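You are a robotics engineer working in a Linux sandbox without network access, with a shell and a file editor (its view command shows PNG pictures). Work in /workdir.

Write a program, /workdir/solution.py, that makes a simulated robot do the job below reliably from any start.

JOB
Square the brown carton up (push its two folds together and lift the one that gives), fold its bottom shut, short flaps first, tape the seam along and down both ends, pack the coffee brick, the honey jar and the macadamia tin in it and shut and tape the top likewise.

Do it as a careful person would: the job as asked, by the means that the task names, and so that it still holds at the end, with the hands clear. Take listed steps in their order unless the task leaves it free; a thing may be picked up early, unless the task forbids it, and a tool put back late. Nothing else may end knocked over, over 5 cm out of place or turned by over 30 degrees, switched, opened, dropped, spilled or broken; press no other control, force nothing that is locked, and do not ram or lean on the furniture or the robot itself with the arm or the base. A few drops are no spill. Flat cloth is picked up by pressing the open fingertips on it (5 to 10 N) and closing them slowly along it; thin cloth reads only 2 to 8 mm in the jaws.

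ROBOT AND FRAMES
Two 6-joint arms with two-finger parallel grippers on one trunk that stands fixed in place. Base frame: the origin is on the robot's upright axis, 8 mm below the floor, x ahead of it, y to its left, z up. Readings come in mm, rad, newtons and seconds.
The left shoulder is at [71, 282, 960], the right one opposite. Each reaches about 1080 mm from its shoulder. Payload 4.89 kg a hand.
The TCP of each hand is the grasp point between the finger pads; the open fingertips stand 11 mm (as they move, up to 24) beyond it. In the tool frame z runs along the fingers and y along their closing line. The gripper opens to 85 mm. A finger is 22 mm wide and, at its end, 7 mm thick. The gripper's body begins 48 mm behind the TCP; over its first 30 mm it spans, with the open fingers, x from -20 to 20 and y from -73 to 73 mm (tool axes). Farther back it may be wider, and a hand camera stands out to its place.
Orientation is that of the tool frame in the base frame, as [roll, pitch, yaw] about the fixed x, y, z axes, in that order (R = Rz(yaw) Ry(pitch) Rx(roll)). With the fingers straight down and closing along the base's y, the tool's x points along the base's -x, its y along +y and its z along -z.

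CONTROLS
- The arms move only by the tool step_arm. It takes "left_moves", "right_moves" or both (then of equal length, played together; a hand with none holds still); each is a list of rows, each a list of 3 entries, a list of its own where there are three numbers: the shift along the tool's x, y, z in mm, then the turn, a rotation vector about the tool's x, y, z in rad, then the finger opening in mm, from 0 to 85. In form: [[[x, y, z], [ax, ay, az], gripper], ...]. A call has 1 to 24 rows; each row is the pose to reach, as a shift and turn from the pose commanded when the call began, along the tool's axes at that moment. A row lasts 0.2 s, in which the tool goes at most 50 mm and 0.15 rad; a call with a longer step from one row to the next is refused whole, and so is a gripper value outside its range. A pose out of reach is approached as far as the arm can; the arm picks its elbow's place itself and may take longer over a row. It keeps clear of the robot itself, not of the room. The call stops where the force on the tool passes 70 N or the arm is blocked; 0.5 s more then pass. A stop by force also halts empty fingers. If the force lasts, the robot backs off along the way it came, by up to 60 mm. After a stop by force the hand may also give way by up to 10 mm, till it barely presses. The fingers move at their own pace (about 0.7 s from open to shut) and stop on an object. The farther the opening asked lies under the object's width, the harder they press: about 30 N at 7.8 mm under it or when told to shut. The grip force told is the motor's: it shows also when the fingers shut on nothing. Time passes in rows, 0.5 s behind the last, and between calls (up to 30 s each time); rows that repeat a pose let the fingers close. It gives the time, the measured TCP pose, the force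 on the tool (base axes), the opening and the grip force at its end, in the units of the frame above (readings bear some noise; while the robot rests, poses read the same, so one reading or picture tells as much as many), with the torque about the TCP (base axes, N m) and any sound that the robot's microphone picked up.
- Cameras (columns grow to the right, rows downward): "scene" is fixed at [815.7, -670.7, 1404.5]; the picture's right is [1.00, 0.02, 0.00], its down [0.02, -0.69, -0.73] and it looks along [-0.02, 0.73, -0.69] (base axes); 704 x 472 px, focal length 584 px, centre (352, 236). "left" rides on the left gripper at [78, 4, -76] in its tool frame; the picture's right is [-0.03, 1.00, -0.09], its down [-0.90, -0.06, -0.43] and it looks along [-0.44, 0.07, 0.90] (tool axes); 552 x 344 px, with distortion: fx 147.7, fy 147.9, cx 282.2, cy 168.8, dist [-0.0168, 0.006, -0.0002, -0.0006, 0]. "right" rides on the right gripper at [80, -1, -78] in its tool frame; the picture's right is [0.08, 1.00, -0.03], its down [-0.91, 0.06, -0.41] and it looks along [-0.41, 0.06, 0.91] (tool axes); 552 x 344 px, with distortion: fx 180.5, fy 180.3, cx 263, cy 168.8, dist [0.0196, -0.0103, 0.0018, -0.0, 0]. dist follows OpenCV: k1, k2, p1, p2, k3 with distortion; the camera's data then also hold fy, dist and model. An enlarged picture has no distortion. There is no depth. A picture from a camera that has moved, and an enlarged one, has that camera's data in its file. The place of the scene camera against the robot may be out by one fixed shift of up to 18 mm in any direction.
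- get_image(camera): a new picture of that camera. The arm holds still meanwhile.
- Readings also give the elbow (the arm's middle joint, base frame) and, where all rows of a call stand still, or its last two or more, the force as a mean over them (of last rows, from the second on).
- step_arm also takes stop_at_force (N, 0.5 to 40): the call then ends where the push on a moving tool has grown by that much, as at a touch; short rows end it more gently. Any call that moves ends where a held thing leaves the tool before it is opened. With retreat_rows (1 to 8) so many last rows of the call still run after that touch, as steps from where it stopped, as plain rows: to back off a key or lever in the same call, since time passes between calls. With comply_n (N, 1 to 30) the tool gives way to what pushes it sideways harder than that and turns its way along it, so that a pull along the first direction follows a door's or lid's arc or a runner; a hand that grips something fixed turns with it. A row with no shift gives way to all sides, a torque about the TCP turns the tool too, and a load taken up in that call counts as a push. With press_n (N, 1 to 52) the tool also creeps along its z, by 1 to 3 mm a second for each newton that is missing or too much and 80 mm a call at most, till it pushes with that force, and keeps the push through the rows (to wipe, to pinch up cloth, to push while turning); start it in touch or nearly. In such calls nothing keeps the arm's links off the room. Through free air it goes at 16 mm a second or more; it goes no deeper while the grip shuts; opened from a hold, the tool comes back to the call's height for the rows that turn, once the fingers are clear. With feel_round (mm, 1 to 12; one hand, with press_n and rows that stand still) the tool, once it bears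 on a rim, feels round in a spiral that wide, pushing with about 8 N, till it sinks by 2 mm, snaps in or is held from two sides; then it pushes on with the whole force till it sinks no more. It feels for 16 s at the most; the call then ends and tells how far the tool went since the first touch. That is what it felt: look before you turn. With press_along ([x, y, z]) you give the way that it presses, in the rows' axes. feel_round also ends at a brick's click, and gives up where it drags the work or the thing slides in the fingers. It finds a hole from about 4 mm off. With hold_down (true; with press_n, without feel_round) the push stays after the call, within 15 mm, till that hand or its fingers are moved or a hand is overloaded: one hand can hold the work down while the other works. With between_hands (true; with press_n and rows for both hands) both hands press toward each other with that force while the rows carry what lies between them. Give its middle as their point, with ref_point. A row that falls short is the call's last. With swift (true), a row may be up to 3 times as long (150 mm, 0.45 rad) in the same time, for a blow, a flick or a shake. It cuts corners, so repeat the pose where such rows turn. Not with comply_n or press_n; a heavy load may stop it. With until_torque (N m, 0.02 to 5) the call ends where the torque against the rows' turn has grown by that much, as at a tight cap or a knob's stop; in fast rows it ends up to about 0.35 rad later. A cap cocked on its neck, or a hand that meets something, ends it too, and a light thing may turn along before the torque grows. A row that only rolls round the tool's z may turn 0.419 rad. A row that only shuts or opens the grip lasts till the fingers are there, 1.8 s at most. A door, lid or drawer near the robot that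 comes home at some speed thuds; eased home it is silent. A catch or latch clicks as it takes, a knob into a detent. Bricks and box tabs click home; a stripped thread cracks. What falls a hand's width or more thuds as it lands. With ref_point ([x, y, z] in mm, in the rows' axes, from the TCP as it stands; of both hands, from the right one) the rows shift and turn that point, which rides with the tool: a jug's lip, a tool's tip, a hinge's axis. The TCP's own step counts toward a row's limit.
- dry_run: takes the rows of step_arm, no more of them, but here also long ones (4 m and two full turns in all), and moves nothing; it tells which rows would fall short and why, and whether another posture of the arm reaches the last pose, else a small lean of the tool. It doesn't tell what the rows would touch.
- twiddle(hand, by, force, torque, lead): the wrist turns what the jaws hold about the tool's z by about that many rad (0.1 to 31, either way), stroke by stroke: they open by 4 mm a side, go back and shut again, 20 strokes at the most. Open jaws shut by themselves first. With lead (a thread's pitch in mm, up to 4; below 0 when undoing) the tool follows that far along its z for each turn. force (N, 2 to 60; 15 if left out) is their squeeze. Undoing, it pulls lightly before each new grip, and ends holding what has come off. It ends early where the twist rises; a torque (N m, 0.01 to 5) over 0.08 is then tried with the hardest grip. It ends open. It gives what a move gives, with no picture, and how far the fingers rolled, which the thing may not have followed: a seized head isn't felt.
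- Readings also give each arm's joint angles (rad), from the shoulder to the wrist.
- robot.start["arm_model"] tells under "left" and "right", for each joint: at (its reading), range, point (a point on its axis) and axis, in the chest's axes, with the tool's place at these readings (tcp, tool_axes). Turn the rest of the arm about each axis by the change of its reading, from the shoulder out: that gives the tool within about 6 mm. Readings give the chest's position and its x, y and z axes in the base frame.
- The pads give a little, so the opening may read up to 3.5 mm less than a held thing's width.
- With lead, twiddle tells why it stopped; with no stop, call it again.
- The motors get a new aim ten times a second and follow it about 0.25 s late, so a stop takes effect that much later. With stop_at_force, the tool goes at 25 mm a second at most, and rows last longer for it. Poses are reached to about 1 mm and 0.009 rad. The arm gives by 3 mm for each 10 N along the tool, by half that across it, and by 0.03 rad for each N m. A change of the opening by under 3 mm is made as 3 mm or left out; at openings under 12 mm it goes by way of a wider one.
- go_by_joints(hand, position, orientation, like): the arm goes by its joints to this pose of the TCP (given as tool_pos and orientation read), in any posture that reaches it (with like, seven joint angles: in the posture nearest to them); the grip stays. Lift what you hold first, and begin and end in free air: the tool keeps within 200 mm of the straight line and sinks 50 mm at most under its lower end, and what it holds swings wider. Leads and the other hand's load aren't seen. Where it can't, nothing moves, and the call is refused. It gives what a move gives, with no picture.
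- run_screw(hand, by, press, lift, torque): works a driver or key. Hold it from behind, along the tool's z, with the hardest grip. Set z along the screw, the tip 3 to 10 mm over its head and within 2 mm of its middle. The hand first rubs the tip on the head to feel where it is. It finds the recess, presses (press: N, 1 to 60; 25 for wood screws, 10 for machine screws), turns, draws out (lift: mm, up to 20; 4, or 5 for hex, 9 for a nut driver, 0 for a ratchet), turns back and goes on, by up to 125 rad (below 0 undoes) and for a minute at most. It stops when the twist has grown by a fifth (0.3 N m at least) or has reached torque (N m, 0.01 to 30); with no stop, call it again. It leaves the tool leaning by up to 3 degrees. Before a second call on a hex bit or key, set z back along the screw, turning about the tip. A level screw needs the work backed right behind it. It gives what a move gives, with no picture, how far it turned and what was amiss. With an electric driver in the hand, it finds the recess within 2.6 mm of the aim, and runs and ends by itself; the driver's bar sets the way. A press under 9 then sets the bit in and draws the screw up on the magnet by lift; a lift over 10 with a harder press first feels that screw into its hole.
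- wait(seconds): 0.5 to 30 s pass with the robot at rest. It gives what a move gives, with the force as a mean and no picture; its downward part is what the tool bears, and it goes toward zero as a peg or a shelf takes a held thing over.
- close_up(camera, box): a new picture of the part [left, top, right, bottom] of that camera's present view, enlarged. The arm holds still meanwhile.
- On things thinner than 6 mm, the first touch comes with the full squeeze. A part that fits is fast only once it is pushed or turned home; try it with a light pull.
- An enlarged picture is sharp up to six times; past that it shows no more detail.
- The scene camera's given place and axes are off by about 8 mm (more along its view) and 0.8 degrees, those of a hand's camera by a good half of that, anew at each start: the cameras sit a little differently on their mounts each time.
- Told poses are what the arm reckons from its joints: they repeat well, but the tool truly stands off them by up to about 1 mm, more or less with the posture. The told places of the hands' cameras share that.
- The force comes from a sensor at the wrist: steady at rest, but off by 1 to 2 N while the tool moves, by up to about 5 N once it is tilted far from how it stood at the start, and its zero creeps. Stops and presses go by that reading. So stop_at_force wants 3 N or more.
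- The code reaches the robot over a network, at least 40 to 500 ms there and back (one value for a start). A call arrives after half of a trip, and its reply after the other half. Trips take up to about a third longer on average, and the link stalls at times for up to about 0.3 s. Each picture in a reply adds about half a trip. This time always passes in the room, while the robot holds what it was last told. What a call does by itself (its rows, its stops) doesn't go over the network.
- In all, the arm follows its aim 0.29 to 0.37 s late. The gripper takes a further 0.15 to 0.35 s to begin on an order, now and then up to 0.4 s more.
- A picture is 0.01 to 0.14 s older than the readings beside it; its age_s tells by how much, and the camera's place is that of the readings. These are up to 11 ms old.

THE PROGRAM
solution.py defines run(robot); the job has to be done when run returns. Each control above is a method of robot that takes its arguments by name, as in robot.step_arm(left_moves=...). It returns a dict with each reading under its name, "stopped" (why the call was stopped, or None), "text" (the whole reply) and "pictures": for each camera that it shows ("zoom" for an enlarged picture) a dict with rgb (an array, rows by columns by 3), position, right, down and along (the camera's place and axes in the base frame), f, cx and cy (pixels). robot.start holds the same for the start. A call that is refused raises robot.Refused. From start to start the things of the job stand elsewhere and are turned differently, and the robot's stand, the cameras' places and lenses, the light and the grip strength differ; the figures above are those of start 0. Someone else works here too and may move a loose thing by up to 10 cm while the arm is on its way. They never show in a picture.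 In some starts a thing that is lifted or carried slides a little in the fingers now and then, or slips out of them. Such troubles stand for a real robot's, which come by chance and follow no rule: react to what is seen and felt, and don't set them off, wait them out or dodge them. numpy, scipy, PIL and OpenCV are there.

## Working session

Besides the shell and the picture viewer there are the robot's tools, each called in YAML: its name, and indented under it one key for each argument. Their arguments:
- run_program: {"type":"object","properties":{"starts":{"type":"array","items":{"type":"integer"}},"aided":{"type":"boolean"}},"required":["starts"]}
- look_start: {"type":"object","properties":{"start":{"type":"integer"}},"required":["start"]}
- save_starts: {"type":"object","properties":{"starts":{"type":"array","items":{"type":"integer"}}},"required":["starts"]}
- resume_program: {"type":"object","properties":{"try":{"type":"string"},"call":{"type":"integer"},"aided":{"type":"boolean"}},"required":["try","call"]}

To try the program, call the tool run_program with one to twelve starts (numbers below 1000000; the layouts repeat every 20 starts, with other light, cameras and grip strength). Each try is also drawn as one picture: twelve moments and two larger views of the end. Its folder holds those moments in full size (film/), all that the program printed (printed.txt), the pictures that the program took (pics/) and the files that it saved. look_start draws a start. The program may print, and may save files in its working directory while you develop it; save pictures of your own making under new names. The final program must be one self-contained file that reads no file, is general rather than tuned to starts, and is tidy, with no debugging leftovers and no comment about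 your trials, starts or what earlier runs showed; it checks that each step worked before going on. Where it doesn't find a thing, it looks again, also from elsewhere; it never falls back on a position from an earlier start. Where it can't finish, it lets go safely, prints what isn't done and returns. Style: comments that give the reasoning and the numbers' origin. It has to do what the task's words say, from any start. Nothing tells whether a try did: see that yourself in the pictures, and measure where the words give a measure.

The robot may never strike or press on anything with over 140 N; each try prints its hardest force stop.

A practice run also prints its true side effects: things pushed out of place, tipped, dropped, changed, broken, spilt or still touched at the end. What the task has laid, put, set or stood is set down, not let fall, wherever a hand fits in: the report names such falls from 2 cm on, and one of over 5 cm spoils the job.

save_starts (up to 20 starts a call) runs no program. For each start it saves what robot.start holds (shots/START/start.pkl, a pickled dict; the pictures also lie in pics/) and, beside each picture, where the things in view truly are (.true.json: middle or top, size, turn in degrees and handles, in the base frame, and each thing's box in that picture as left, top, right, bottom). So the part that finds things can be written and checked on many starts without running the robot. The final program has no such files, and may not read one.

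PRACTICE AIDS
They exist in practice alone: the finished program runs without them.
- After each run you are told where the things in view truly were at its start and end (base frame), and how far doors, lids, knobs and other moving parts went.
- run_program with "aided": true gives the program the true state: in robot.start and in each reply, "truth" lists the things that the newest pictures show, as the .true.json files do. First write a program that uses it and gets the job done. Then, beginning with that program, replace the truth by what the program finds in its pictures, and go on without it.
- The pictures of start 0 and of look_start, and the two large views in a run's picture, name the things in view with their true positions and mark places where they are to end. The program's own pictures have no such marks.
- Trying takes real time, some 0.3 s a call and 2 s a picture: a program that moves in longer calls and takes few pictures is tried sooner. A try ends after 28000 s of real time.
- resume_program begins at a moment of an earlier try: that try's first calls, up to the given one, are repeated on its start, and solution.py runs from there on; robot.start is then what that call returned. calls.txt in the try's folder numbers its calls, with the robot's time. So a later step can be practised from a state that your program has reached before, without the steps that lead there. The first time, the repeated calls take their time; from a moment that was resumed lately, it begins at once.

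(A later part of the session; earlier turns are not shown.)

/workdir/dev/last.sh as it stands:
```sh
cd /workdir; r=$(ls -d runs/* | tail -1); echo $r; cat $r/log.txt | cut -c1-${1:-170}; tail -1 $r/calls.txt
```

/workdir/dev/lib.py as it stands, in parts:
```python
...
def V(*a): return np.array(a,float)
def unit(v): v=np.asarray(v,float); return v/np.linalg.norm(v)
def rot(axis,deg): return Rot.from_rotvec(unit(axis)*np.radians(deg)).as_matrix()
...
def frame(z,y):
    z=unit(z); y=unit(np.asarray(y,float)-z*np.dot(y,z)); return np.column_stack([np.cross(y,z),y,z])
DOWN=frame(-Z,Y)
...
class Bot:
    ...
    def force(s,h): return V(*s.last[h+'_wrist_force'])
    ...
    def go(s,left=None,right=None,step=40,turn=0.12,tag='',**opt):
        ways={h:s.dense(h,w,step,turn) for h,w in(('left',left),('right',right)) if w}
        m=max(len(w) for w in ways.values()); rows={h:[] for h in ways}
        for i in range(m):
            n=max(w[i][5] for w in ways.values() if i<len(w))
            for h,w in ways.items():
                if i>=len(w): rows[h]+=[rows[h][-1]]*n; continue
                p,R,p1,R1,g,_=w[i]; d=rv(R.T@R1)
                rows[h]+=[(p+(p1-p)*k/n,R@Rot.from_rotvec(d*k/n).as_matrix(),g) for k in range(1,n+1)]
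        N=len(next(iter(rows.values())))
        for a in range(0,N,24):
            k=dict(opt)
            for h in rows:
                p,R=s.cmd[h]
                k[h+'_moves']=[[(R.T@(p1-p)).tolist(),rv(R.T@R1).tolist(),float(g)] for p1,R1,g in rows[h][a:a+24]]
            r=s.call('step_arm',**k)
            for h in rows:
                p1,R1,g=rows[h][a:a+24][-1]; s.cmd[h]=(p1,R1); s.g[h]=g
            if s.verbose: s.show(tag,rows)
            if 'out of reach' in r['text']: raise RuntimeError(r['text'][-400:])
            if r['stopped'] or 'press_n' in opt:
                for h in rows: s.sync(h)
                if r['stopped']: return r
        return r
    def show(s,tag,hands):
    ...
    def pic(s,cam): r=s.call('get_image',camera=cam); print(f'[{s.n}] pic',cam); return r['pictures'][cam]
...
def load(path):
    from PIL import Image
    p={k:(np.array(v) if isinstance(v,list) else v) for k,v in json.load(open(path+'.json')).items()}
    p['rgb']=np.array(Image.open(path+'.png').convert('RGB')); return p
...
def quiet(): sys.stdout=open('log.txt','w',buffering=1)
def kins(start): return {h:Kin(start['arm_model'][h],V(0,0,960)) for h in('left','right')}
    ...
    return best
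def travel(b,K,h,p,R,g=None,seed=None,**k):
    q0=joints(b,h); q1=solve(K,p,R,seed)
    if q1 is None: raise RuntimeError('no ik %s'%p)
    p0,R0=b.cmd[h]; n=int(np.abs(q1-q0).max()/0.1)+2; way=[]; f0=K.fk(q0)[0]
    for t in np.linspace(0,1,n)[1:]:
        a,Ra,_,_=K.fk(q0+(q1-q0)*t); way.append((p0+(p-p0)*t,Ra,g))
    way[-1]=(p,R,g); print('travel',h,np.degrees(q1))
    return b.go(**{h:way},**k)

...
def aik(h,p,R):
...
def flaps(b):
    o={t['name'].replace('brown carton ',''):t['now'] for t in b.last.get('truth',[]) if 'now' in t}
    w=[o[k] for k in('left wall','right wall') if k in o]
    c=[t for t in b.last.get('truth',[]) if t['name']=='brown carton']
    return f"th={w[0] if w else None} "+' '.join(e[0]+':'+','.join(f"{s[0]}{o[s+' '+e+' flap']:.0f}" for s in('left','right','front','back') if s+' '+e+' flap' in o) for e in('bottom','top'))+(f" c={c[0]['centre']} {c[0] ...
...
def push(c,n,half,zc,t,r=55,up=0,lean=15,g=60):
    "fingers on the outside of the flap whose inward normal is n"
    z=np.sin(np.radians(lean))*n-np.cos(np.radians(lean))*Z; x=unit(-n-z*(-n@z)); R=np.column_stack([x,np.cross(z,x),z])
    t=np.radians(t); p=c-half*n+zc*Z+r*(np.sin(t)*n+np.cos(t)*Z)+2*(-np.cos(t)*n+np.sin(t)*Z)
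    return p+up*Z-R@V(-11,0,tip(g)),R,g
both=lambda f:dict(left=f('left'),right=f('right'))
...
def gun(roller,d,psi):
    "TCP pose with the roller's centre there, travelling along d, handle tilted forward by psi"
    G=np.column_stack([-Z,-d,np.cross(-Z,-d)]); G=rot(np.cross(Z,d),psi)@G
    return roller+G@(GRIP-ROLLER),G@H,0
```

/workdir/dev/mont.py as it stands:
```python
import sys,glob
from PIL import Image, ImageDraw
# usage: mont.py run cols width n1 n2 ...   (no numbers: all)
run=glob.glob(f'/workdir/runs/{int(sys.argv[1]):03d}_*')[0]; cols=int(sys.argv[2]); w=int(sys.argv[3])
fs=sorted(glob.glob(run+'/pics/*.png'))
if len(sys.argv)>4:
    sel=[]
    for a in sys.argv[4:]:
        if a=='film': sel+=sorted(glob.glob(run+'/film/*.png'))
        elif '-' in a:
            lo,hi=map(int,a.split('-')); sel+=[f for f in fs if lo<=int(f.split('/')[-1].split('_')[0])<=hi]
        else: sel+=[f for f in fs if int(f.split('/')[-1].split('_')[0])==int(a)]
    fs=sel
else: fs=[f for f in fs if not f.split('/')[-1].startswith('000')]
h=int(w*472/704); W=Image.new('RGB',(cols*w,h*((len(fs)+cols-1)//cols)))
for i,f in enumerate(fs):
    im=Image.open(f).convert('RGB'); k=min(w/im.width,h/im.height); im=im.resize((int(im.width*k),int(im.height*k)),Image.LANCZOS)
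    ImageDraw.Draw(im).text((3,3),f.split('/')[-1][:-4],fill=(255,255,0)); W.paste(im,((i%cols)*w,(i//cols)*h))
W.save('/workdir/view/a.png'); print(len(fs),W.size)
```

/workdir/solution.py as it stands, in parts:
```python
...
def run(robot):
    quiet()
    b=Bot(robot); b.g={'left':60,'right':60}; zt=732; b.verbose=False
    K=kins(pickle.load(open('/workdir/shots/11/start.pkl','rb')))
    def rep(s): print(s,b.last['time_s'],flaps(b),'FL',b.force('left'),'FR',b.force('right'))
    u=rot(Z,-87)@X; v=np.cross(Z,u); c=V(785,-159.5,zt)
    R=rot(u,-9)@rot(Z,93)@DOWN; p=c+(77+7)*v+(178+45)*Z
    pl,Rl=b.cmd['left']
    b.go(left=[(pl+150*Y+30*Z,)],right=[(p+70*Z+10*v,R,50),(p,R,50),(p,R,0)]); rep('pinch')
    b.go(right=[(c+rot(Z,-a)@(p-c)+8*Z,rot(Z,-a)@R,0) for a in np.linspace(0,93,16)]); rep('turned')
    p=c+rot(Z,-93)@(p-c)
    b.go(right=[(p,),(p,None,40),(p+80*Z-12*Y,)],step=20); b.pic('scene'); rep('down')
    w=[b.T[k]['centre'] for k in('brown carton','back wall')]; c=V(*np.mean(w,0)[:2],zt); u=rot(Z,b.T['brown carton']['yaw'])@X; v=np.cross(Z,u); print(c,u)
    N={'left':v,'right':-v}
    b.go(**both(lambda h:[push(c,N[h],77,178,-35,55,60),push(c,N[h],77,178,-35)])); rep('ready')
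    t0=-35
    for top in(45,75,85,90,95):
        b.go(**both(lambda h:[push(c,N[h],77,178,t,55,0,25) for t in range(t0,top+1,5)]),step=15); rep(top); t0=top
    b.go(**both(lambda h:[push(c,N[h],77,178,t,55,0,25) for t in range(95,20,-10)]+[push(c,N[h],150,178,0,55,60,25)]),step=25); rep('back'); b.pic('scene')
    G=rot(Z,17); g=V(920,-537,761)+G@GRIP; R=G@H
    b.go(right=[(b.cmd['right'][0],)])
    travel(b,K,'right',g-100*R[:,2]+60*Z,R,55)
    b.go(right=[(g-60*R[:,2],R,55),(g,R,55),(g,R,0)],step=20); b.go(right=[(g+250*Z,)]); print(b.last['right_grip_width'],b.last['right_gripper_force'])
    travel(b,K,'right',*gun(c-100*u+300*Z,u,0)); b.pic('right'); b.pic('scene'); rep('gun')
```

```bash
cd /workdir && python3 - <<'E'
s=open('/workdir/solution.py').read()
s=s.replace("R=rot(u,-9)@rot(Z,93)@DOWN; p=c+(77+7)*v+(178+45)*Z","R=rot(u,9)@rot(Z,93)@DOWN; p=c-(77+7)*v+(178+45)*Z").replace("p+70*Z+10*v","p+70*Z-10*v").replace("p+80*Z-12*Y","p+80*Z+12*Y").replace("pl+150*Y+30*Z","pl+220*Y+30*Z")
open('/workdir/solution.py','w').write(s)
import sys; sys.path.insert(0,'dev')
from lib import *
u=rot(Z,-87)@X; print(rot(u,9)@rot(Z,93)@DOWN)
c=V(785,-160,732)
for r,psi in((c+100*X+300*Z,0),(c+121*X+128*Z,0),(c+121*X+192*Z,0),(c+121*X+192*Z,20),(c-121*X+128*Z,50)): print(aik('right',*gun(r,-X,psi)[:2]))
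E
```

```text
[[ 0.1 -1.   0.2]
 [-1.  -0.1  0. ]
 [-0.  -0.2 -1. ]]
(array([ -3. ,  59.5,   0. ,  56.5,  45.1, -94.3]), np.float64(1.0652156222716667))
(array([ -3. ,  69.3,   3. ,  69.3,  45.1, -94.2]), np.float64(0.9996561848552499))
(array([ -3. ,  66.6,   0. ,  63.6,  45.1, -94.2]), np.float64(1.0281934434759927))
(array([ -3.5,  37.5,  59.7, 113.8,  43.9, -94.7]), np.float64(0.8674987339830873))
(array([ -7.7,   7.1, 141.3, 192.6,  39.4, -97.8]), np.float64(0.33331247679548953))
```

```bash
cd /workdir && python3 - <<'E'
s=open('/workdir/solution.py').read()
s=s.replace("rot(Z,93)@DOWN","rot(Z,-87)@DOWN").replace("np.linspace(0,93,16)","np.linspace(0,-62,12)").replace("rot(Z,-93)@(p-c)","rot(Z,62)@(p-c)").replace("p+80*Z+12*Y","p+80*Z-12*Y")
s=s.replace("N={'left':v,'right':-v}","N={'left':-v,'right':v}").replace("gun(c-100*u+300*Z,u,0)","gun(c+60*u+300*Z,-u,20)")
open('/workdir/solution.py','w').write(s)
import sys; sys.path.insert(0,'dev')
from lib import *
c=V(785,-160,732); d=rot(Z,155)@X; v=np.cross(Z,-d)
for r,psi in((c-60*d+300*Z,20),(c-121*d+128*Z,0),(c-121*d+192*Z,0),(c-121*d+192*Z,20),(c+121*d+128*Z,50)): print(aik('right',*gun(r,d,psi)[:2]))
for h,n in(('left',-v),('right',v)):
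    for a in((-35,55,60),(90,55,0,25)): print(h,aik(h,*push(c,n,77,178,*a)[:2]))
E
```

```text
(array([ -1.3,  20.2,  74.8, 132.3,  56.6, -63.1]), np.float64(0.7949959053357628))
(array([ -6.8,  44.5,  55.5, 117.4,  47.8, -65.1]), np.float64(0.8853506344851279))
(array([ -6.8,  43.5,  48. , 108.8,  47.8, -65.1]), np.float64(0.9137870407307804))
(array([ -3.4,  29.9,  76.5, 142.5,  55.4, -65.1]), np.float64(0.7857653039616873))
(array([ 21.6,  18.4, 130.2, 211.4,  84.7, -62. ]), np.float64(0.4224260961425769))
left (array([ 18.4,  68.9,   0. ,  67.1,  75.1, -96.8]), np.float64(1.0402171455718343))
left (array([ 21.4,  76.8,   0. ,  75.1,  65.1, -94. ]), np.float64(1.0002356509858443))
right (array([ -4. ,  22. ,  82.9, 110.3,  76. , -68.3]), np.float64(0.7502610416310705))
right (array([ -0.3,  32.1,  87.7, 130.9,  67.4, -63. ]), np.float64(0.7216891195951127))
```

```bash
cd /workdir && cat >> dev/lib.py <<'E'
def poke(c,n,half,zc,t,r=55,up=0,lean=20,fwd=35):
    z=np.sin(np.radians(lean))*n-np.cos(np.radians(lean))*Z; x=unit(-n-z*(-n@z)); R=np.column_stack([x,np.cross(z,x),z])
    R=rot(n,fwd if np.cross(n,-Z)[0]>0 else -fwd)@R
    t=np.radians(t); p=c-half*n+zc*Z+r*(np.sin(t)*n+np.cos(t)*Z)+2*(-np.cos(t)*n+np.sin(t)*Z)
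    return p+up*Z-R@V(-11,-7*np.sign(R[2,1]),24),R,0
E
python3 - <<'E'
s=open('/workdir/solution.py').read()
s=s.replace("np.linspace(0,-62,12)","np.linspace(0,-77,14)").replace("rot(Z,62)@(p-c)","rot(Z,77)@(p-c)").replace("push(","poke(").replace(",25)",",20)")
open('/workdir/solution.py','w').write(s)
import sys; sys.path.insert(0,'dev')
from lib import *
c=V(785,-160,732); d=rot(Z,170)@X; v=np.cross(Z,-d)
for r,psi in((c-60*d+300*Z,20),(c-121*d+128*Z,0),(c-121*d+192*Z,0),(c-121*d+192*Z,20),(c+121*d+128*Z,50)): print(aik('right',*gun(r,d,psi)[:2]))
for h,n in(('left',-v),('right',v)):
    for a in((77,178,-35,55,60),(77,178,90,55,0),(150,178,0,55,60)): print(h,aik(h,*poke(c,n,*a)[:2]))
E
grep -n "step=2" solution.py | cut -c1-200
```

```text
(array([ -3.2,  23.8,  67.3, 117.1,  47.7, -81.3]), np.float64(0.8327349725761499))
(array([ -4.7,  54.2,  34.8,  94.3,  45.2, -82.5]), np.float64(0.954427411681154))
(array([ -4.7,  56.4,  21.3,  82.9,  45.2, -82.5]), np.float64(0.9828760637175407))
(array([ -3.7,  34.1,  67.4, 127. ,  47.4, -82. ]), np.float64(0.8323370254294125))
(array([  4.1,  11.6, 139.3, 207.8,  56.4, -79.1]), np.float64(0.35015497879393237))
left (array([ 18.2,  37.5,  73. , 147.7,  74.9, -83. ]), np.float64(0.8040738275767758))
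left (array([ 25.1,  48.2,  70.3, 156.9,  79.1, -77.5]), np.float64(0.8177603373936275))
left (array([ 14.8,  35.2,  75.1, 146.6,  72.8, -85.9]), np.float64(0.7930288252749592))
right (array([ -6.1,  17.6, 103.9, 157.5,  72.3, -86.7]), np.float64(0.6174823194287066))
right (array([  2.8,  30.4, 103.3, 171.6,  77.6, -79.3]), np.float64(0.621532109107604))
right (array([-10.6,  15.1, 105. , 154.9,  69.7, -90.5]), np.float64(0.609625164351279))
14:    b.go(right=[(p,),(p,None,40),(p+80*Z-12*Y,)],step=20); b.pic('scene'); rep('down')
21:    b.go(**both(lambda h:[poke(c,N[h],77,178,t,55,0,20) for t in range(95,20,-10)]+[poke(c,N[h],150,178,0,55,60,20)]),step=25); rep('back'); b.pic('scene')
25:    b.go(right=[(g-60*R[:,2],R,55),(g,R,55),(g,R,0)],step=20); b.go(right=[(g+250*Z,)]); print(b.last['right_grip_width'],b.last['right_gripper_force'])
```

resume_program:
  try: "020_start11"
  call: 135
  aided: true

```text
start 11: the program crashed; ended at 252 s after 14 calls; force stops 6, the hardest at 108 N; side effects: farm carton back bottom is still touched; farm carton front bottom is still touched; picture: runs/022_start11/film.png
truly, at the start (base frame, mm): brown carton middle [839.0, -120.0, 734.0], turned -87.0 degrees; coffee brick middle [837.0, 145.0, 757.0], turned 69.0 degrees; brown carton inside top [794.0, -122.0, 811.0], turned -87.0 degrees; honey jar middle [736.0, 98.0, 765.0], turned -69.0 degrees; macadamia tin middle [984.0, 182.0, 761.0], turned 29.0 degrees; brown carton back bottom flap middle [758.0, -274.0, 743.0], turned to 0.0 degrees (shut 90.0, open 0.0); brown carton right bottom flap middle [764.0, -304.0, 737.0], turned to -0.0 degrees (shut 90.0, open 0.0); brown carton back wall middle [847.0, -270.0, 743.0], turned to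 178.0 degrees (shut 90.0, open 0.0); brown carton front bottom flap middle [750.0, -125.0, 734.0], turned to 0.0 degrees (shut 90.0, open 0.0); brown carton right wall middle [848.0, -300.0, 737.0], turned to 2.0 degrees (shut 90.0, open 0.0); brown carton left bottom flap middle [753.0, -94.0, 740.0], turned to 0.0 degrees (shut 90.0, open 0.0); brown carton left wall middle [837.0, -90.0, 740.0], turned to 2.0 degrees (shut 90.0, open 0.0); brown carton right top flap middle [933.0, -295.0, 737.0], turned to -0.0 degrees (shut 90.0, open 0.0); brown carton back top flap middle [936.0, -265.0, 743.0], turned to 0.0 degrees (shut 90.0, open 0.0)
truly, at the end (base frame, mm): brown carton middle [782.0, -230.0, 859.0], turned -15.0 degrees; coffee brick middle [837.0, 145.0, 757.0], turned 69.0 degrees; brown carton inside top [801.0, -157.0, 906.0], turned -15.0 degrees; honey jar middle [736.0, 98.0, 765.0], turned -69.0 degrees; macadamia tin middle [984.0, 182.0, 761.0], turned 29.0 degrees; brown carton back bottom flap middle [819.0, -90.0, 951.0], turned to 10.3 degrees (shut 90.0, open 0.0); brown carton front bottom flap middle [783.0, -226.0, 947.0], turned to 10.4 degrees (shut 90.0, open 0.0); brown carton back wall middle [821.0, -81.0, 863.0], turned to 90.1 degrees (shut 90.0, open 0.0); brown carton left bottom flap middle [734.0, -139.0, 918.0], turned to 74.8 degrees (shut 90.0, open 0.0); brown carton right bottom flap middle [869.0, -175.0, 918.0], turned to 74.9 degrees (shut 90.0, open 0.0); brown carton left wall middle [698.0, -128.0, 861.0], turned to 89.9 degrees (shut 90.0, open 0.0); brown carton right wall middle [905.0, -182.0, 861.0], turned to 89.9 degrees (shut 90.0, open 0.0); brown carton front top flap middle [783.0, -228.0, 770.0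], turned to -1.2 degrees (shut 90.0, open 0.0); brown carton left top flap middle [699.0, -126.0, 776.0], turned to 0.0 degrees (shut 90.0, open 0.0); brown carton right top flap middle [906.0, -180.0, 776.0], turned to -0.0 degrees (shut 90.0, open 0.0); carton leaflet middle [1166.0, -155.0, 865.0], turned -82.0 degrees
truly, parts that move: brown carton back bottom flap turns from 90 (shut) to 0 (open) degrees: 0 at the start, -9.4 to 10.9 on the way, 10.3 at the end; brown carton right bottom flap turns from 90 (shut) to 0 (open) degrees: -0 at the start, -0 to 74.9 on the way, 74.9 at the end; brown carton back wall turns from 90 (shut) to 0 (open) degrees: 178 at the start, 90.1 to 178 on the way, 90.1 at the end; brown carton front bottom flap turns from 90 (shut) to 0 (open) degrees: 0 at the start, -9.8 to 10.9 on the way, 10.4 at the end; brown carton right wall turns from 90 (shut) to 0 (open) degrees: 2 at the start, 2 to 89.9 on the way, 89.9 at the end; brown carton left bottom flap turns from 90 (shut) to 0 (open) degrees: 0 at the start, 0 to 74.8 on the way, 74.8 at the end; brown carton left wall turns from 90 (shut) to 0 (open) degrees: 2 at the start, 2 to 89.9 on the way, 89.9 at the end; brown carton right top flap turns from 90 (shut) to 0 (open) degrees: -0 at the start, -0 to -0 on the way, -0 at the end
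Traceback (most recent call last):
  File "solution.py", line 24, in run
    travel(b,K,'right',g-100*R[:,2]+60*Z,R,55)
    ~~~~~~^^^^^^^^^^^^^^^^^^^^^^^^^^^^^^^^^^^^
  File "/workdir/dev/lib.py", line 143, in travel
    q0=joints(b,h); q1=solve(K,p,R,seed)
                       ~~~~~^^^^^^^^^^^^
  File "/workdir/dev/lib.py", line 139, in solve
    q,e=K.ik(p,R,s,100)
        ^^^^
AttributeError: 'dict' object has no attribute 'ik'
```

```bash
sh /workdir/dev/last.sh; cd /workdir; python3 dev/mont.py 22 3 520
```

```text
runs/022_start11
pinch 227.9 th=87.4 b:l73,r73,f-9,b-9 t:l0,r-0,f1,b1 c=[708.0, -161.0, 859.0] -87.0/90 FL [ 0.3 -0.1 -0.1] FR [0.4 0.4 0.7]
turned 231.6 th=85.1 b:l73,r73,f-10,b-9 t:l0,r-0,f1,b1 c=[770.0, -235.0, 861.0] -10.0/91 FL [ 0.3 -0.3 -0.1] FR [ 0.3  0.7 -0.8]
[5] pic scene
down 234.4 th=85.2 b:l73,r73,f-9,b-9 t:l0,r-0,f0 c=[770.0, -234.0, 859.0] -10.0/90 FL [0.6 0.2 0. ] FR [1.4 1.1 0.1]
[ 789.5 -159.5  732. ] [ 1.  -0.2  0. ]
ready 239.2 th=85.2 b:l73,r73,f-9,b-9 t:l0,r-0,f0 c=[770.0, -234.0, 859.0] -10.0/90 FL [0.9 0.9 0. ] FR [-0.9 -0.5  1. ]
45 243.4 th=89.9 b:l74,r74,f10,b10 t:l0,r-0,f-0 c=[772.0, -232.0, 859.0] -15.0/90 FL [0.2 7.1 2.5] FR [-3.3 -6.3  3.8]
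75 245.0 th=89.9 b:l74,r74,f10,b10 t:l0,r-0,f-0 c=[774.0, -232.0, 859.0] -15.0/90 FL [0.6 7.7 3.5] FR [-4.3 -8.   3.6]
85 246.5 th=89.9 b:l74,r74,f10,b10 t:l0,r-0,f-1 c=[775.0, -232.0, 859.0] -15.0/90 FL [0.1 7.7 4.4] FR [-4.7 -6.9  6.7]
90 248.0 th=89.9 b:l74,r74,f10,b10 t:l0,r-0,f-1 c=[777.0, -231.0, 859.0] -15.0/90 FL [1.2 7.2 3.1] FR [-4.8 -7.5  5.2]
95 249.5 th=89.9 b:l74,r75,f10,b10 t:l0,r-0,f-2 c=[779.0, -231.0, 859.0] -15.0/90 FL [0.7 6.9 3.8] FR [-4.2 -7.   4. ]
back 250.8 th=89.9 b:l75,r75,f11,b11 t:l0,r-0,f5 c=[778.0, -241.0, 859.0] -15.0/90 FL [ 9.4 30.9 25.3] FR [-13.6 -31.    5.1]
[13] pic scene
149 252.1 s step_arm
3 (1560, 348)
```

View /workdir/view/a.png

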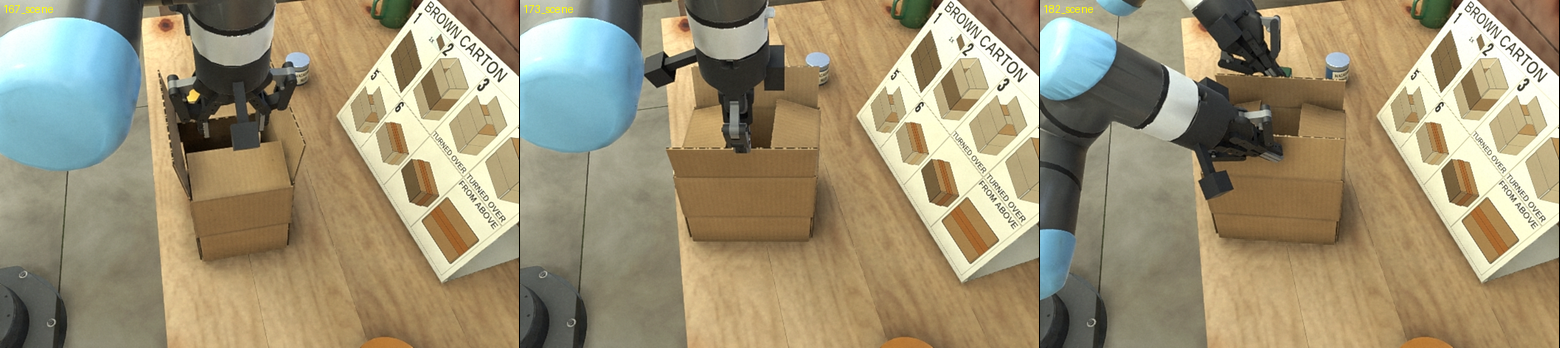

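```bash
cd /workdir && tail -15 runs/022_start11/calls.txt
python3 - <<'E'
s=open('/workdir/dev/lib.py').read()
s=s.replace("                if r['stopped']: return r\n","                if r['stopped'] and 'stop_at_force' not in opt: raise RuntimeError(r['stopped'])\n                if r['stopped']: return r\n")
s=s.replace("def travel(b,K,h,p,R,g=None,seed=None,**k):\n","def travel(b,K,h,p,R,g=None,seed=None,**k):\n    K=K[h]; seed=np.radians(aik(h,p,R)[0])\n")
open('/workdir/dev/lib.py','w').write(s)
E
cat > solution.py <<'E'
import sys; sys.path.insert(0,'/workdir/dev')
from lib import *
def run(robot):
    quiet()
    b=Bot(robot); b.g={'left':0,'right':0}; zt=732; b.verbose=False
    K=kins(pickle.load(open('/workdir/shots/11/start.pkl','rb')))
    def rep(s): print(s,b.last['time_s'],flaps(b),'FL',b.force('left'),'FR',b.force('right'))
    def where():
        b.pic('scene'); w=[b.T[k]['centre'] for k in('brown carton','back wall')]; c=V(*np.mean(w,0)[:2],zt); u=rot(Z,b.T['brown carton']['yaw'])@X; print(c,u); return c,u,np.cross(Z,u)
    b.go(left=[(b.cmd['left'][0]+60*Y,)],right=[(b.cmd['right'][0]-60*Y,)])
    c,u,v=where(); rep('free'); N={'left':-v,'right':v}
    RH=np.column_stack([-v,np.cross(-Z,-v),-Z]); hold=lambda z:(c-30*v+(176+11+z)*Z,RH,85)
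    b.go(right=[(b.cmd['right'][0]+60*Z,),hold(100),hold(30)]); b.pic('left')
    for z in(15,8,3,0):
        b.go(right=[hold(z)],step=5); rep(z)
    b.go(left=[poke(c,N['left'],77,178,-35)]); t0=-35
    for top in(15,45,75,85,90):
        b.go(left=[poke(c,N['left'],77,178,t) for t in range(t0,top+1,5)],step=15,stop_at_force=20); rep(top); t0=top
    b.go(right=[hold(100),poke(c,v,100,178,-35,55,70),poke(c,v,77,178,-35)]); t0=-35; rep('second'); b.pic('scene')
    for top in(15,45,75,85,90):
        b.go(right=[poke(c,v,77,178,t) for t in range(t0,top+1,5)],step=15,stop_at_force=20); rep(top); t0=top
    for t in(93,96):
        b.go(**both(lambda h:[poke(c,N[h],77,178,t)])); rep(t)
    b.go(**both(lambda h:[poke(c,N[h],77,178,t) for t in range(95,20,-10)]+[poke(c,N[h],150,178,0,55,60,20)]),step=25); rep('back'); b.pic('scene')
    G=rot(Z,17); g=V(920,-537,761)+G@GRIP; R=G@H
    b.go(right=[(b.cmd['right'][0],)])
    travel(b,K,'right',g-100*R[:,2]+60*Z,R,55)
    b.go(right=[(g-60*R[:,2],R,55),(g,R,55),(g,R,0)],step=20); b.go(right=[(g+250*Z,)]); print(b.last['right_grip_width'],b.last['right_gripper_force'])
    travel(b,K,'right',*gun(c+60*u+300*Z-60*v,-u,20)); b.pic('right'); b.pic('scene'); rep('gun')
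E
```

```text
135 219.2 s get_image
136 224.9 s step_arm
137 227.9 s step_arm
138 231.6 s step_arm
139 234.4 s step_arm
140 234.6 s get_image
141 239.2 s step_arm
142 243.4 s step_arm
143 245.0 s step_arm
144 246.5 s step_arm
145 248.0 s step_arm
146 249.5 s step_arm
147 250.8 s step_arm
148 250.9 s get_image
149 252.1 s step_arm
```

resume_program:
  try: "022_start11"
  call: 142
  aided: true

```text
start 11: the program crashed; ended at 278 s after 22 calls; force stops 2, the hardest at 99 N; side effects: farm carton back is still touched; farm carton back bottom is still touched; farm carton front bottom is still touched; picture: runs/023_start11/film.png
truly, at the start (base frame, mm): brown carton middle [839.0, -120.0, 734.0], turned -87.0 degrees; coffee brick middle [837.0, 145.0, 757.0], turned 69.0 degrees; brown carton inside top [794.0, -122.0, 811.0], turned -87.0 degrees; honey jar middle [736.0, 98.0, 765.0], turned -69.0 degrees; macadamia tin middle [984.0, 182.0, 761.0], turned 29.0 degrees; brown carton back bottom flap middle [758.0, -274.0, 743.0], turned to 0.0 degrees (shut 90.0, open 0.0); brown carton right bottom flap middle [764.0, -304.0, 737.0], turned to -0.0 degrees (shut 90.0, open 0.0); brown carton back wall middle [847.0, -270.0, 743.0], turned to 178.0 degrees (shut 90.0, open 0.0); brown carton front bottom flap middle [750.0, -125.0, 734.0], turned to 0.0 degrees (shut 90.0, open 0.0); brown carton right wall middle [848.0, -300.0, 737.0], turned to 2.0 degrees (shut 90.0, open 0.0); brown carton left bottom flap middle [753.0, -94.0, 740.0], turned to 0.0 degrees (shut 90.0, open 0.0); brown carton left wall middle [837.0, -90.0, 740.0], turned to 2.0 degrees (shut 90.0, open 0.0); brown carton right top flap middle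 [933.0, -295.0, 737.0], turned to -0.0 degrees (shut 90.0, open 0.0); brown carton back top flap middle [936.0, -265.0, 743.0], turned to 0.0 degrees (shut 90.0, open 0.0)
truly, at the end (base frame, mm): brown carton middle [770.0, -252.0, 859.0], turned -13.0 degrees; coffee brick middle [837.0, 145.0, 757.0], turned 69.0 degrees; honey jar middle [736.0, 98.0, 765.0], turned -69.0 degrees; macadamia tin middle [984.0, 182.0, 761.0], turned 29.0 degrees; brown carton back bottom flap middle [805.0, -102.0, 945.0], turned to 2.4 degrees (shut 90.0, open 0.0); brown carton front bottom flap middle [772.0, -243.0, 946.0], turned to 11.7 degrees (shut 90.0, open 0.0); brown carton back wall middle [805.0, -102.0, 856.0], turned to 90.3 degrees (shut 90.0, open 0.0); brown carton left bottom flap middle [720.0, -160.0, 912.0], turned to 77.5 degrees (shut 90.0, open 0.0); brown carton right bottom flap middle [856.0, -192.0, 914.0], turned to 75.2 degrees (shut 90.0, open 0.0); brown carton left wall middle [684.0, -152.0, 857.0], turned to 89.7 degrees (shut 90.0, open 0.0); brown carton back top flap middle [803.0, -113.0, 769.0], turned to 15.3 degrees (shut 90.0, open 0.0); brown carton right wall middle [892.0, -201.0, 857.0], turned to 89.7 degrees (shut 90.0, open 0.0); brown carton left top flap middle [683.0, -154.0, 772.0], turned to -0.0 degrees (shut 90.0, open 0.0); brown carton right top flap middle [891.0, -203.0, 772.0], turned to 0.1 degrees (shut 90.0, open 0.0); brown carton front top flap middle [769.0, -256.0, 770.0], turned to -4.4 degrees (shut 90.0, open 0.0); carton leaflet middle [1166.0, -155.0, 865.0], turned -82.0 degrees
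truly, parts that move: brown carton back bottom flap turns from 90 (shut) to 0 (open) degrees: 0 at the start, -9.4 to 9.6 on the way, 2.4 at the end; brown carton right bottom flap turns from 90 (shut) to 0 (open) degrees: -0 at the start, -0 to 90.1 on the way, 75.2 at the end; brown carton back wall turns from 90 (shut) to 0 (open) degrees: 178 at the start, 90.1 to 178 on the way, 90.3 at the end; brown carton front bottom flap turns from 90 (shut) to 0 (open) degrees: 0 at the start, -9.7 to 11.7 on the way, 11.7 at the end; brown carton right wall turns from 90 (shut) to 0 (open) degrees: 2 at the start, 2 to 89.9 on the way, 89.7 at the end; brown carton left bottom flap turns from 90 (shut) to 0 (open) degrees: 0 at the start, 0 to 89.8 on the way, 77.5 at the end; brown carton left wall turns from 90 (shut) to 0 (open) degrees: 2 at the start, 2 to 89.9 on the way, 89.7 at the end; brown carton right top flap turns from 90 (shut) to 0 (open) degrees: -0 at the start, -0 to 0.1 on the way, 0.1 at the end
Traceback (most recent call last):
  File "solution.py", line 23, in run
    b.go(**both(lambda h:[poke(c,N[h],77,178,t)])); rep(t)
    ~~~~^^^^^^^^^^^^^^^^^^^^^^^^^^^^^^^^^^^^^^^^^^
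  File "/workdir/dev/lib.py", line 77, in go
    if r['stopped'] and 'stop_at_force' not in opt: raise RuntimeError(r['stopped'])
                                                    ^^^^^^^^^^^^^^^^^^^^^^^^^^^^^^^^
RuntimeError: stopped in row 3 (right hand): the force on the tool passed its limit at 99 N (the readings are from after the stop); the commanded pose is now the measured one
```

```bash
sh /workdir/dev/last.sh; cd /workdir; python3 dev/mont.py 23 3 520
```

```text
runs/023_start11
[2] pic scene
[ 792. -158.  732.] [ 1.  -0.3  0. ]
free 244.7 th=89.9 b:l73,r73,f1,b1 t:l0,r-0,f-0 c=[772.0, -232.0, 859.0] -15.0/90 FL [ 0.9  0.6 -1. ] FR [-1.5  0.1 -0.1]
[4] pic left
15 249.5 th=89.9 b:l76,r76,f1,b1 t:l0,r-0,f-0,b2 c=[772.0, -232.0, 859.0] -15.0/90 FL [ 0.7  1.1 -0.5] FR [0.5 0.4 1.8]
8 250.8 th=89.9 b:l82,r82,f1,b1 t:l0,r-0,f-0,b2 c=[772.0, -232.0, 859.0] -15.0/90 FL [ 0.7  0.7 -0.5] FR [1.2 0.6 2.3]
3 251.8 th=89.9 b:l87,r87,f1,b1 t:l0,r-0,f-0,b2 c=[772.0, -232.0, 859.0] -15.0/90 FL [ 0.5  0.9 -0.8] FR [0.9 0.4 2.2]
0 252.9 th=89.9 b:l89,r90,f1,b1 t:l0,r-0,f-0,b2 c=[772.0, -232.0, 859.0] -15.0/90 FL [ 0.7  1.2 -0.4] FR [1.1 0.7 2.3]
15 257.2 th=89.6 b:l90,r90,f1,b5 t:l0,r-0,f3,b1 c=[769.0, -242.0, 859.0] -15.0/90 FL [1.5 2.9 1. ] FR [ 1.  -0.2  1.7]
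45 259.4 th=87.5 b:l90,r90,f1,b5 t:l0,r-0,f3,b0 c=[762.0, -267.0, 859.0] -13.0/90 FL [1.9 2.9 1.6] FR [ 0.7 -0.3  2.2]
75 261.7 th=87.4 b:l90,r90,f1,b3 t:l0,r-0,f3,b-0 c=[757.0, -285.0, 859.0] -13.0/90 FL [1.8 3.  1.2] FR [ 0.7 -0.1  2. ]
85 263.1 th=87.4 b:l90,r90,f1,b2 t:l0,r-0,f3,b-1 c=[757.0, -287.0, 859.0] -14.0/90 FL [1.4 2.7 1.1] FR [ 1.  -0.2  2. ]
90 264.4 th=87.4 b:l90,r90,f1,b2 t:l0,r-0,f3,b-1 c=[757.0, -288.0, 859.0] -14.0/90 FL [1.  2.1 0.5] FR [0.7 0.1 1.8]
second 267.4 th=89.7 b:l76,r74,f11,b2 t:l0,r-0,f4,b1 c=[757.0, -292.0, 858.0] -14.0/90 FL [ 0.8  0.6 -0.8] FR [ 0.2 -3.7 60.6]
[16] pic scene
15 270.0 th=89.7 b:l77,r75,f11,b2 t:l0,r-0,f-2,b8 c=[761.0, -280.0, 859.0] -14.0/90 FL [1.3 2.  0.2] FR [-2.9 -3.5  4.7]
45 271.7 th=89.7 b:l77,r75,f11,b2 t:l0,r-0,f-1,b10 c=[761.0, -276.0, 859.0] -14.0/91 FL [0.6 1.6 0.9] FR [-2.5 -3.2  3.9]
75 273.3 th=89.7 b:l77,r75,f12,b2 t:l0,r-0,f-1,b12 c=[763.0, -272.0, 860.0] -14.0/91 FL [ 1.7  0.9 -0.3] FR [-1.6 -2.5  4.8]
85 275.0 th=89.7 b:l77,r76,f12,b2 t:l0,r-0,f-1,b12 c=[764.0, -268.0, 860.0] -13.0/91 FL [0.9 1.3 0.2] FR [-2.2 -2.5  4.2]
90 276.6 th=89.7 b:l77,r75,f12,b2 t:l0,r-0,f-3,b7 c=[765.0, -265.0, 859.0] -13.0/90 FL [ 0.9  0.8 -0.8] FR [-1.4 -1.6  4.4]
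164 277.9 s step_arm
3 (1560, 348)
```

View /workdir/view/a.png

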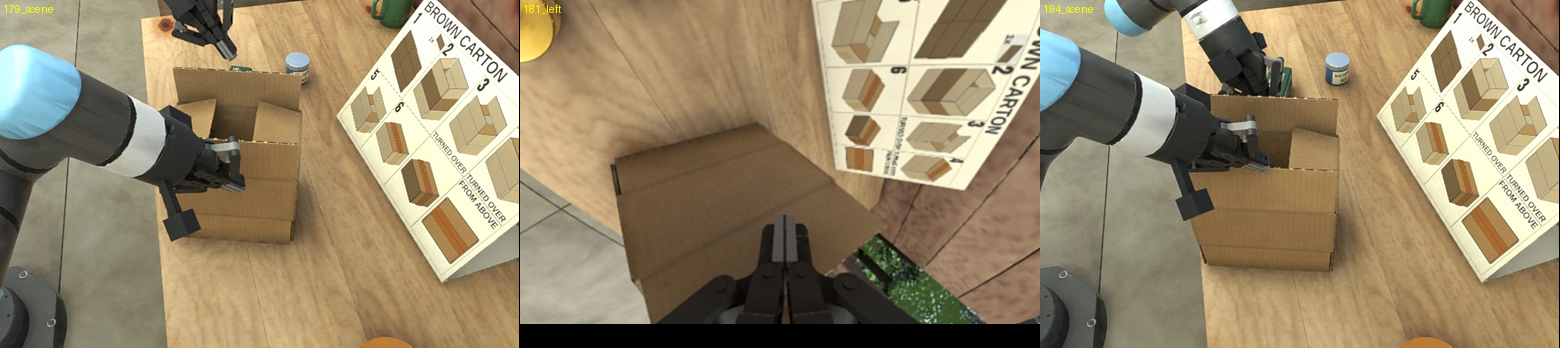

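```bash
cd /workdir && grep -n "252.9" runs/023_start11/calls.txt; python3 - <<'E'
s=open('/workdir/solution.py').read()
a=s.index("    b.go(left=[(b.cmd['left'][0]+60*Y"); e=s.index("    b.go(right=[hold(100),poke")
s=s[:a]+"""    b.g['right']=85; c,u,v=where(); N={'left':-v,'right':v}
    RH=np.column_stack([-v,np.cross(-Z,-v),-Z]); hold=lambda z:(c-30*v+(176+11+z)*Z,RH,85)
    b.go(right=[hold(-28)],step=8); rep('hold')
    b.go(left=[poke(c,N['left'],77,178,-15,70)]); t0=-5
    for top in(15,30,45,75,85,90):
        b.go(left=[poke(c,N['left'],77,178,t,np.interp(t,[0,30],[70,58])) for t in range(t0,top+1,5)],step=15,stop_at_force=20); rep(top); t0=top
        assert b.T['back bottom flap']['now']>top-15
"""+s[e:]
s=s.replace("step=15,stop_at_force=20); rep(top); t0=top\n    for t in(93","step=15,stop_at_force=20); rep(top); t0=top\n        assert b.T['front bottom flap']['now']>top-15\n    for t in(93").replace("poke(c,v,77,178,t) for","poke(c,v,77,178,t,np.interp(t,[0,30],[70,58])) for")
s=s.replace("poke(c,N[h],77,178,t)","poke(c,N[h],77,178,t,58)")
open('/workdir/solution.py','w').write(s)
E
```

```text
150:150 252.9 s step_arm
```

resume_program:
  try: "023_start11"
  call: 150
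  aided: true

```text
start 11: the program crashed; ended at 260 s after 5 calls; force stops 1, the hardest at 72 N; side effects: farm carton left bottom is still touched; farm carton back bottom is still touched; farm carton right bottom is still touched; picture: runs/024_start11/film.png
truly, at the start (base frame, mm): brown carton middle [839.0, -120.0, 734.0], turned -87.0 degrees; coffee brick middle [837.0, 145.0, 757.0], turned 69.0 degrees; brown carton inside top [794.0, -122.0, 811.0], turned -87.0 degrees; honey jar middle [736.0, 98.0, 765.0], turned -69.0 degrees; macadamia tin middle [984.0, 182.0, 761.0], turned 29.0 degrees; brown carton back bottom flap middle [758.0, -274.0, 743.0], turned to 0.0 degrees (shut 90.0, open 0.0); brown carton right bottom flap middle [764.0, -304.0, 737.0], turned to -0.0 degrees (shut 90.0, open 0.0); brown carton back wall middle [847.0, -270.0, 743.0], turned to 178.0 degrees (shut 90.0, open 0.0); brown carton front bottom flap middle [750.0, -125.0, 734.0], turned to 0.0 degrees (shut 90.0, open 0.0); brown carton right wall middle [848.0, -300.0, 737.0], turned to 2.0 degrees (shut 90.0, open 0.0); brown carton left bottom flap middle [753.0, -94.0, 740.0], turned to 0.0 degrees (shut 90.0, open 0.0); brown carton left wall middle [837.0, -90.0, 740.0], turned to 2.0 degrees (shut 90.0, open 0.0); brown carton right top flap middle [933.0, -295.0, 737.0], turned to -0.0 degrees (shut 90.0, open 0.0); brown carton back top flap middle [936.0, -265.0, 743.0], turned to 0.0 degrees (shut 90.0, open 0.0)
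truly, at the end (base frame, mm): brown carton middle [768.0, -246.0, 858.0], turned -15.0 degrees; coffee brick middle [837.0, 145.0, 757.0], turned 69.0 degrees; honey jar middle [736.0, 98.0, 765.0], turned -69.0 degrees; macadamia tin middle [984.0, 182.0, 761.0], turned 29.0 degrees; brown carton back bottom flap middle [807.0, -107.0, 946.0], turned to 13.2 degrees (shut 90.0, open 0.0); brown carton right bottom flap middle [858.0, -191.0, 889.0], turned to 114.3 degrees (shut 90.0, open 0.0); brown carton front bottom flap middle [768.0, -245.0, 947.0], turned to 1.4 degrees (shut 90.0, open 0.0); brown carton back wall middle [809.0, -98.0, 859.0], turned to 90.4 degrees (shut 90.0, open 0.0); brown carton left wall middle [686.0, -144.0, 858.0], turned to 89.6 degrees (shut 90.0, open 0.0); brown carton right wall middle [892.0, -200.0, 858.0], turned to 89.6 degrees (shut 90.0, open 0.0); brown carton front top flap middle [770.0, -239.0, 770.0], turned to 9.1 degrees (shut 90.0, open 0.0); brown carton back top flap middle [809.0, -97.0, 770.0], turned to 0.4 degrees (shut 90.0, open 0.0); brown carton left top flap middle [686.0, -143.0, 773.0], turned to 0.0 degrees (shut 90.0, open 0.0); brown carton right top flap middle [892.0, -199.0, 773.0], turned to -0.0 degrees (shut 90.0, open 0.0); carton leaflet middle [1166.0, -155.0, 865.0], turned -82.0 degrees; red tape gun middle [920.0, -537.0, 761.0], turned 17.0 degrees
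truly, parts that move: brown carton back bottom flap turns from 90 (shut) to 0 (open) degrees: 0 at the start, 0 to 13.2 on the way, 13.2 at the end; brown carton right bottom flap turns from 90 (shut) to 0 (open) degrees: -0 at the start, -0 to 114.7 on the way, 114.3 at the end; brown carton back wall turns from 90 (shut) to 0 (open) degrees: 178 at the start, 90.1 to 178 on the way, 90.4 at the end; brown carton front bottom flap turns from 90 (shut) to 0 (open) degrees: 0 at the start, 0 to 9.6 on the way, 1.4 at the end; brown carton right wall turns from 90 (shut) to 0 (open) degrees: 2 at the start, 2 to 89.9 on the way, 89.6 at the end; brown carton left bottom flap turns from 90 (shut) to 0 (open) degrees: 0 at the start, 0 to 114.8 on the way, 114.6 at the end; brown carton left wall turns from 90 (shut) to 0 (open) degrees: 2 at the start, 2 to 89.9 on the way, 89.6 at the end; brown carton right top flap turns from 90 (shut) to 0 (open) degrees: -0 at the start, -0 to -0 on the way, -0 at the end
Traceback (most recent call last):
  File "solution.py", line 16, in run
    assert b.T['back bottom flap']['now']>top-15
           ^^^^^^^^^^^^^^^^^^^^^^^^^^^^^^^^^^^^^
AssertionError
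```

```bash
sh /workdir/dev/last.sh
```

```text
runs/024_start11
[1] pic scene
[ 792. -158.  732.] [ 1.  -0.3  0. ]
hold 254.8 th=89.9 b:l114,r114,f1,b1 t:l0,r-0,f0,b1 c=[772.0, -233.0, 859.0] -15.0/90 FL [ 0.8  0.7 -0.7] FR [1.  0.7 4.4]
15 258.5 th=89.8 b:l115,r115,f1,b10 t:l0,r-0,f2,b1 c=[771.0, -235.0, 859.0] -15.0/90 FL [1.4 3.7 2.4] FR [ 0.6 -1.   3.7]
30 260.2 th=89.6 b:l115,r114,f1,b13 t:l0,r-0,f9,b0 c=[768.0, -246.0, 858.0] -15.0/90 FL [1.7 4.4 3.8] FR [ 0.6 -0.7  3. ]
155 260.2 s step_arm
```

```bash
cd /workdir; ls runs/024_start11/film; python3 -c "
from PIL import Image
im=Image.open('runs/024_start11/film.png'); print(im.size)
w,h=im.size; im.crop((0,int(h*0.55),w,h)).save('view/a.png')"
```

```text
00_239s.png
01_239s.png
02_252s.png
03_252s.png
04_252s.png
05_252s.png
06_253s.png
07_253s.png
08_253s.png
09_253s.png
10_260s.png
11_260s.png
(1280, 1000)
```

View /workdir/view/a.png

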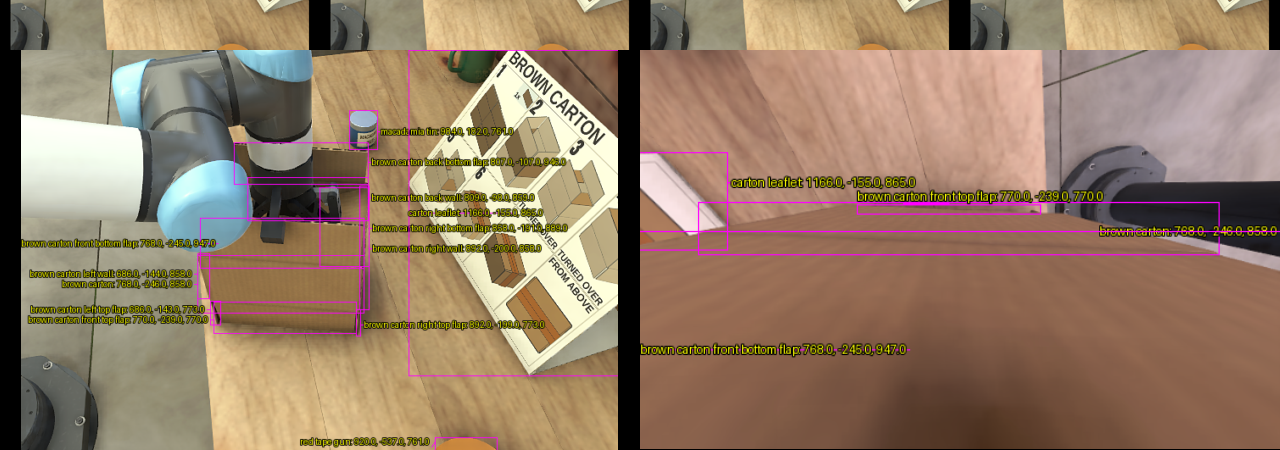

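```bash
cd /workdir
cat >> dev/lib.py <<'E'
def pinch(c,u,n,zc,t,g=0,back=0,fwd=45,ax=-60,r=55):
    "TCP on the long flap with inward normal n, fingers in the flap's plane"
    z=np.sin(np.radians(fwd))*u-np.cos(np.radians(fwd))*Z; R=frame(z,np.cross(Z,u)); T=rot(np.cross(Z,n),t)
    return c-77*n+zc*Z+T@(ax*u+r*Z-back*z),T@R,g
E
cat > solution.py <<'E'
import sys; sys.path.insert(0,'/workdir/dev')
from lib import *
def run(robot):
    quiet()
    b=Bot(robot); b.g={'left':0,'right':85}; zt=732; b.verbose=False
    K=kins(pickle.load(open('/workdir/shots/11/start.pkl','rb')))
    def rep(s): print(s,b.last['time_s'],flaps(b),'FL',b.force('left'),'FR',b.force('right'),b.last['left_grip_width'],b.last['right_grip_width'])
    def where():
        b.pic('scene'); w=[b.T[k]['centre'] for k in('brown carton','back wall')]; c=V(*np.mean(w,0)[:2],zt); u=rot(Z,b.T['brown carton']['yaw'])@X; print(c,u); return c,u,np.cross(Z,u)
    c,u,v=where(); N={'left':-v,'right':v}
    for h,name in(('left','back'),('right','front')):
        P=lambda *a,**k:pinch(c,u,N[h],178,*a,**k)
        if h=='right': b.go(right=[(b.cmd[h][0]+110*Z,)])
        else: b.go(left=[(b.cmd[h][0]+80*Z-60*u,)])
        b.go(**{h:[P(0,30,110),P(0,30),P(0,0)]}); rep('pinch'); t0=0
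        for top in(15,30,45,60,70):
            b.go(**{h:[P(t) for t in range(t0,top+1,5)]},step=15,stop_at_force=20); rep(top); t0=top
            assert b.T[name+' bottom flap']['now']>top-15
        b.go(**{h:[P(t) for t in range(top,34,-5)]+[P(35,25),P(35,25,90)]},step=20); rep('off')
        b.go(**{h:[poke(c,N[h],130,178,0,55,90)]})
    b.pic('scene'); rep('both')
    b.go(**both(lambda h:[poke(c,N[h],77,178,t,58) for t in range(0,86,5)]),step=25); rep(85)
    for t in(90,93):
        b.go(**both(lambda h:[poke(c,N[h],77,178,t,58)])); rep(t)
    b.go(**both(lambda h:[poke(c,N[h],77,178,t) for t in range(95,20,-10)]+[poke(c,N[h],150,178,0,55,60,20)]),step=25); rep('back'); b.pic('scene')
    G=rot(Z,17); g=V(920,-537,761)+G@GRIP; R=G@H
    b.go(right=[(b.cmd['right'][0],)])
    travel(b,K,'right',g-100*R[:,2]+60*Z,R,55)
    b.go(right=[(g-60*R[:,2],R,55),(g,R,55),(g,R,0)],step=20); b.go(right=[(g+250*Z,)]); print(b.last['right_grip_width'],b.last['right_gripper_force'])
    travel(b,K,'right',*gun(c+60*u+300*Z-60*v,-u,20)); b.pic('right'); b.pic('scene'); rep('gun')
E
```

```text
(no output)
```

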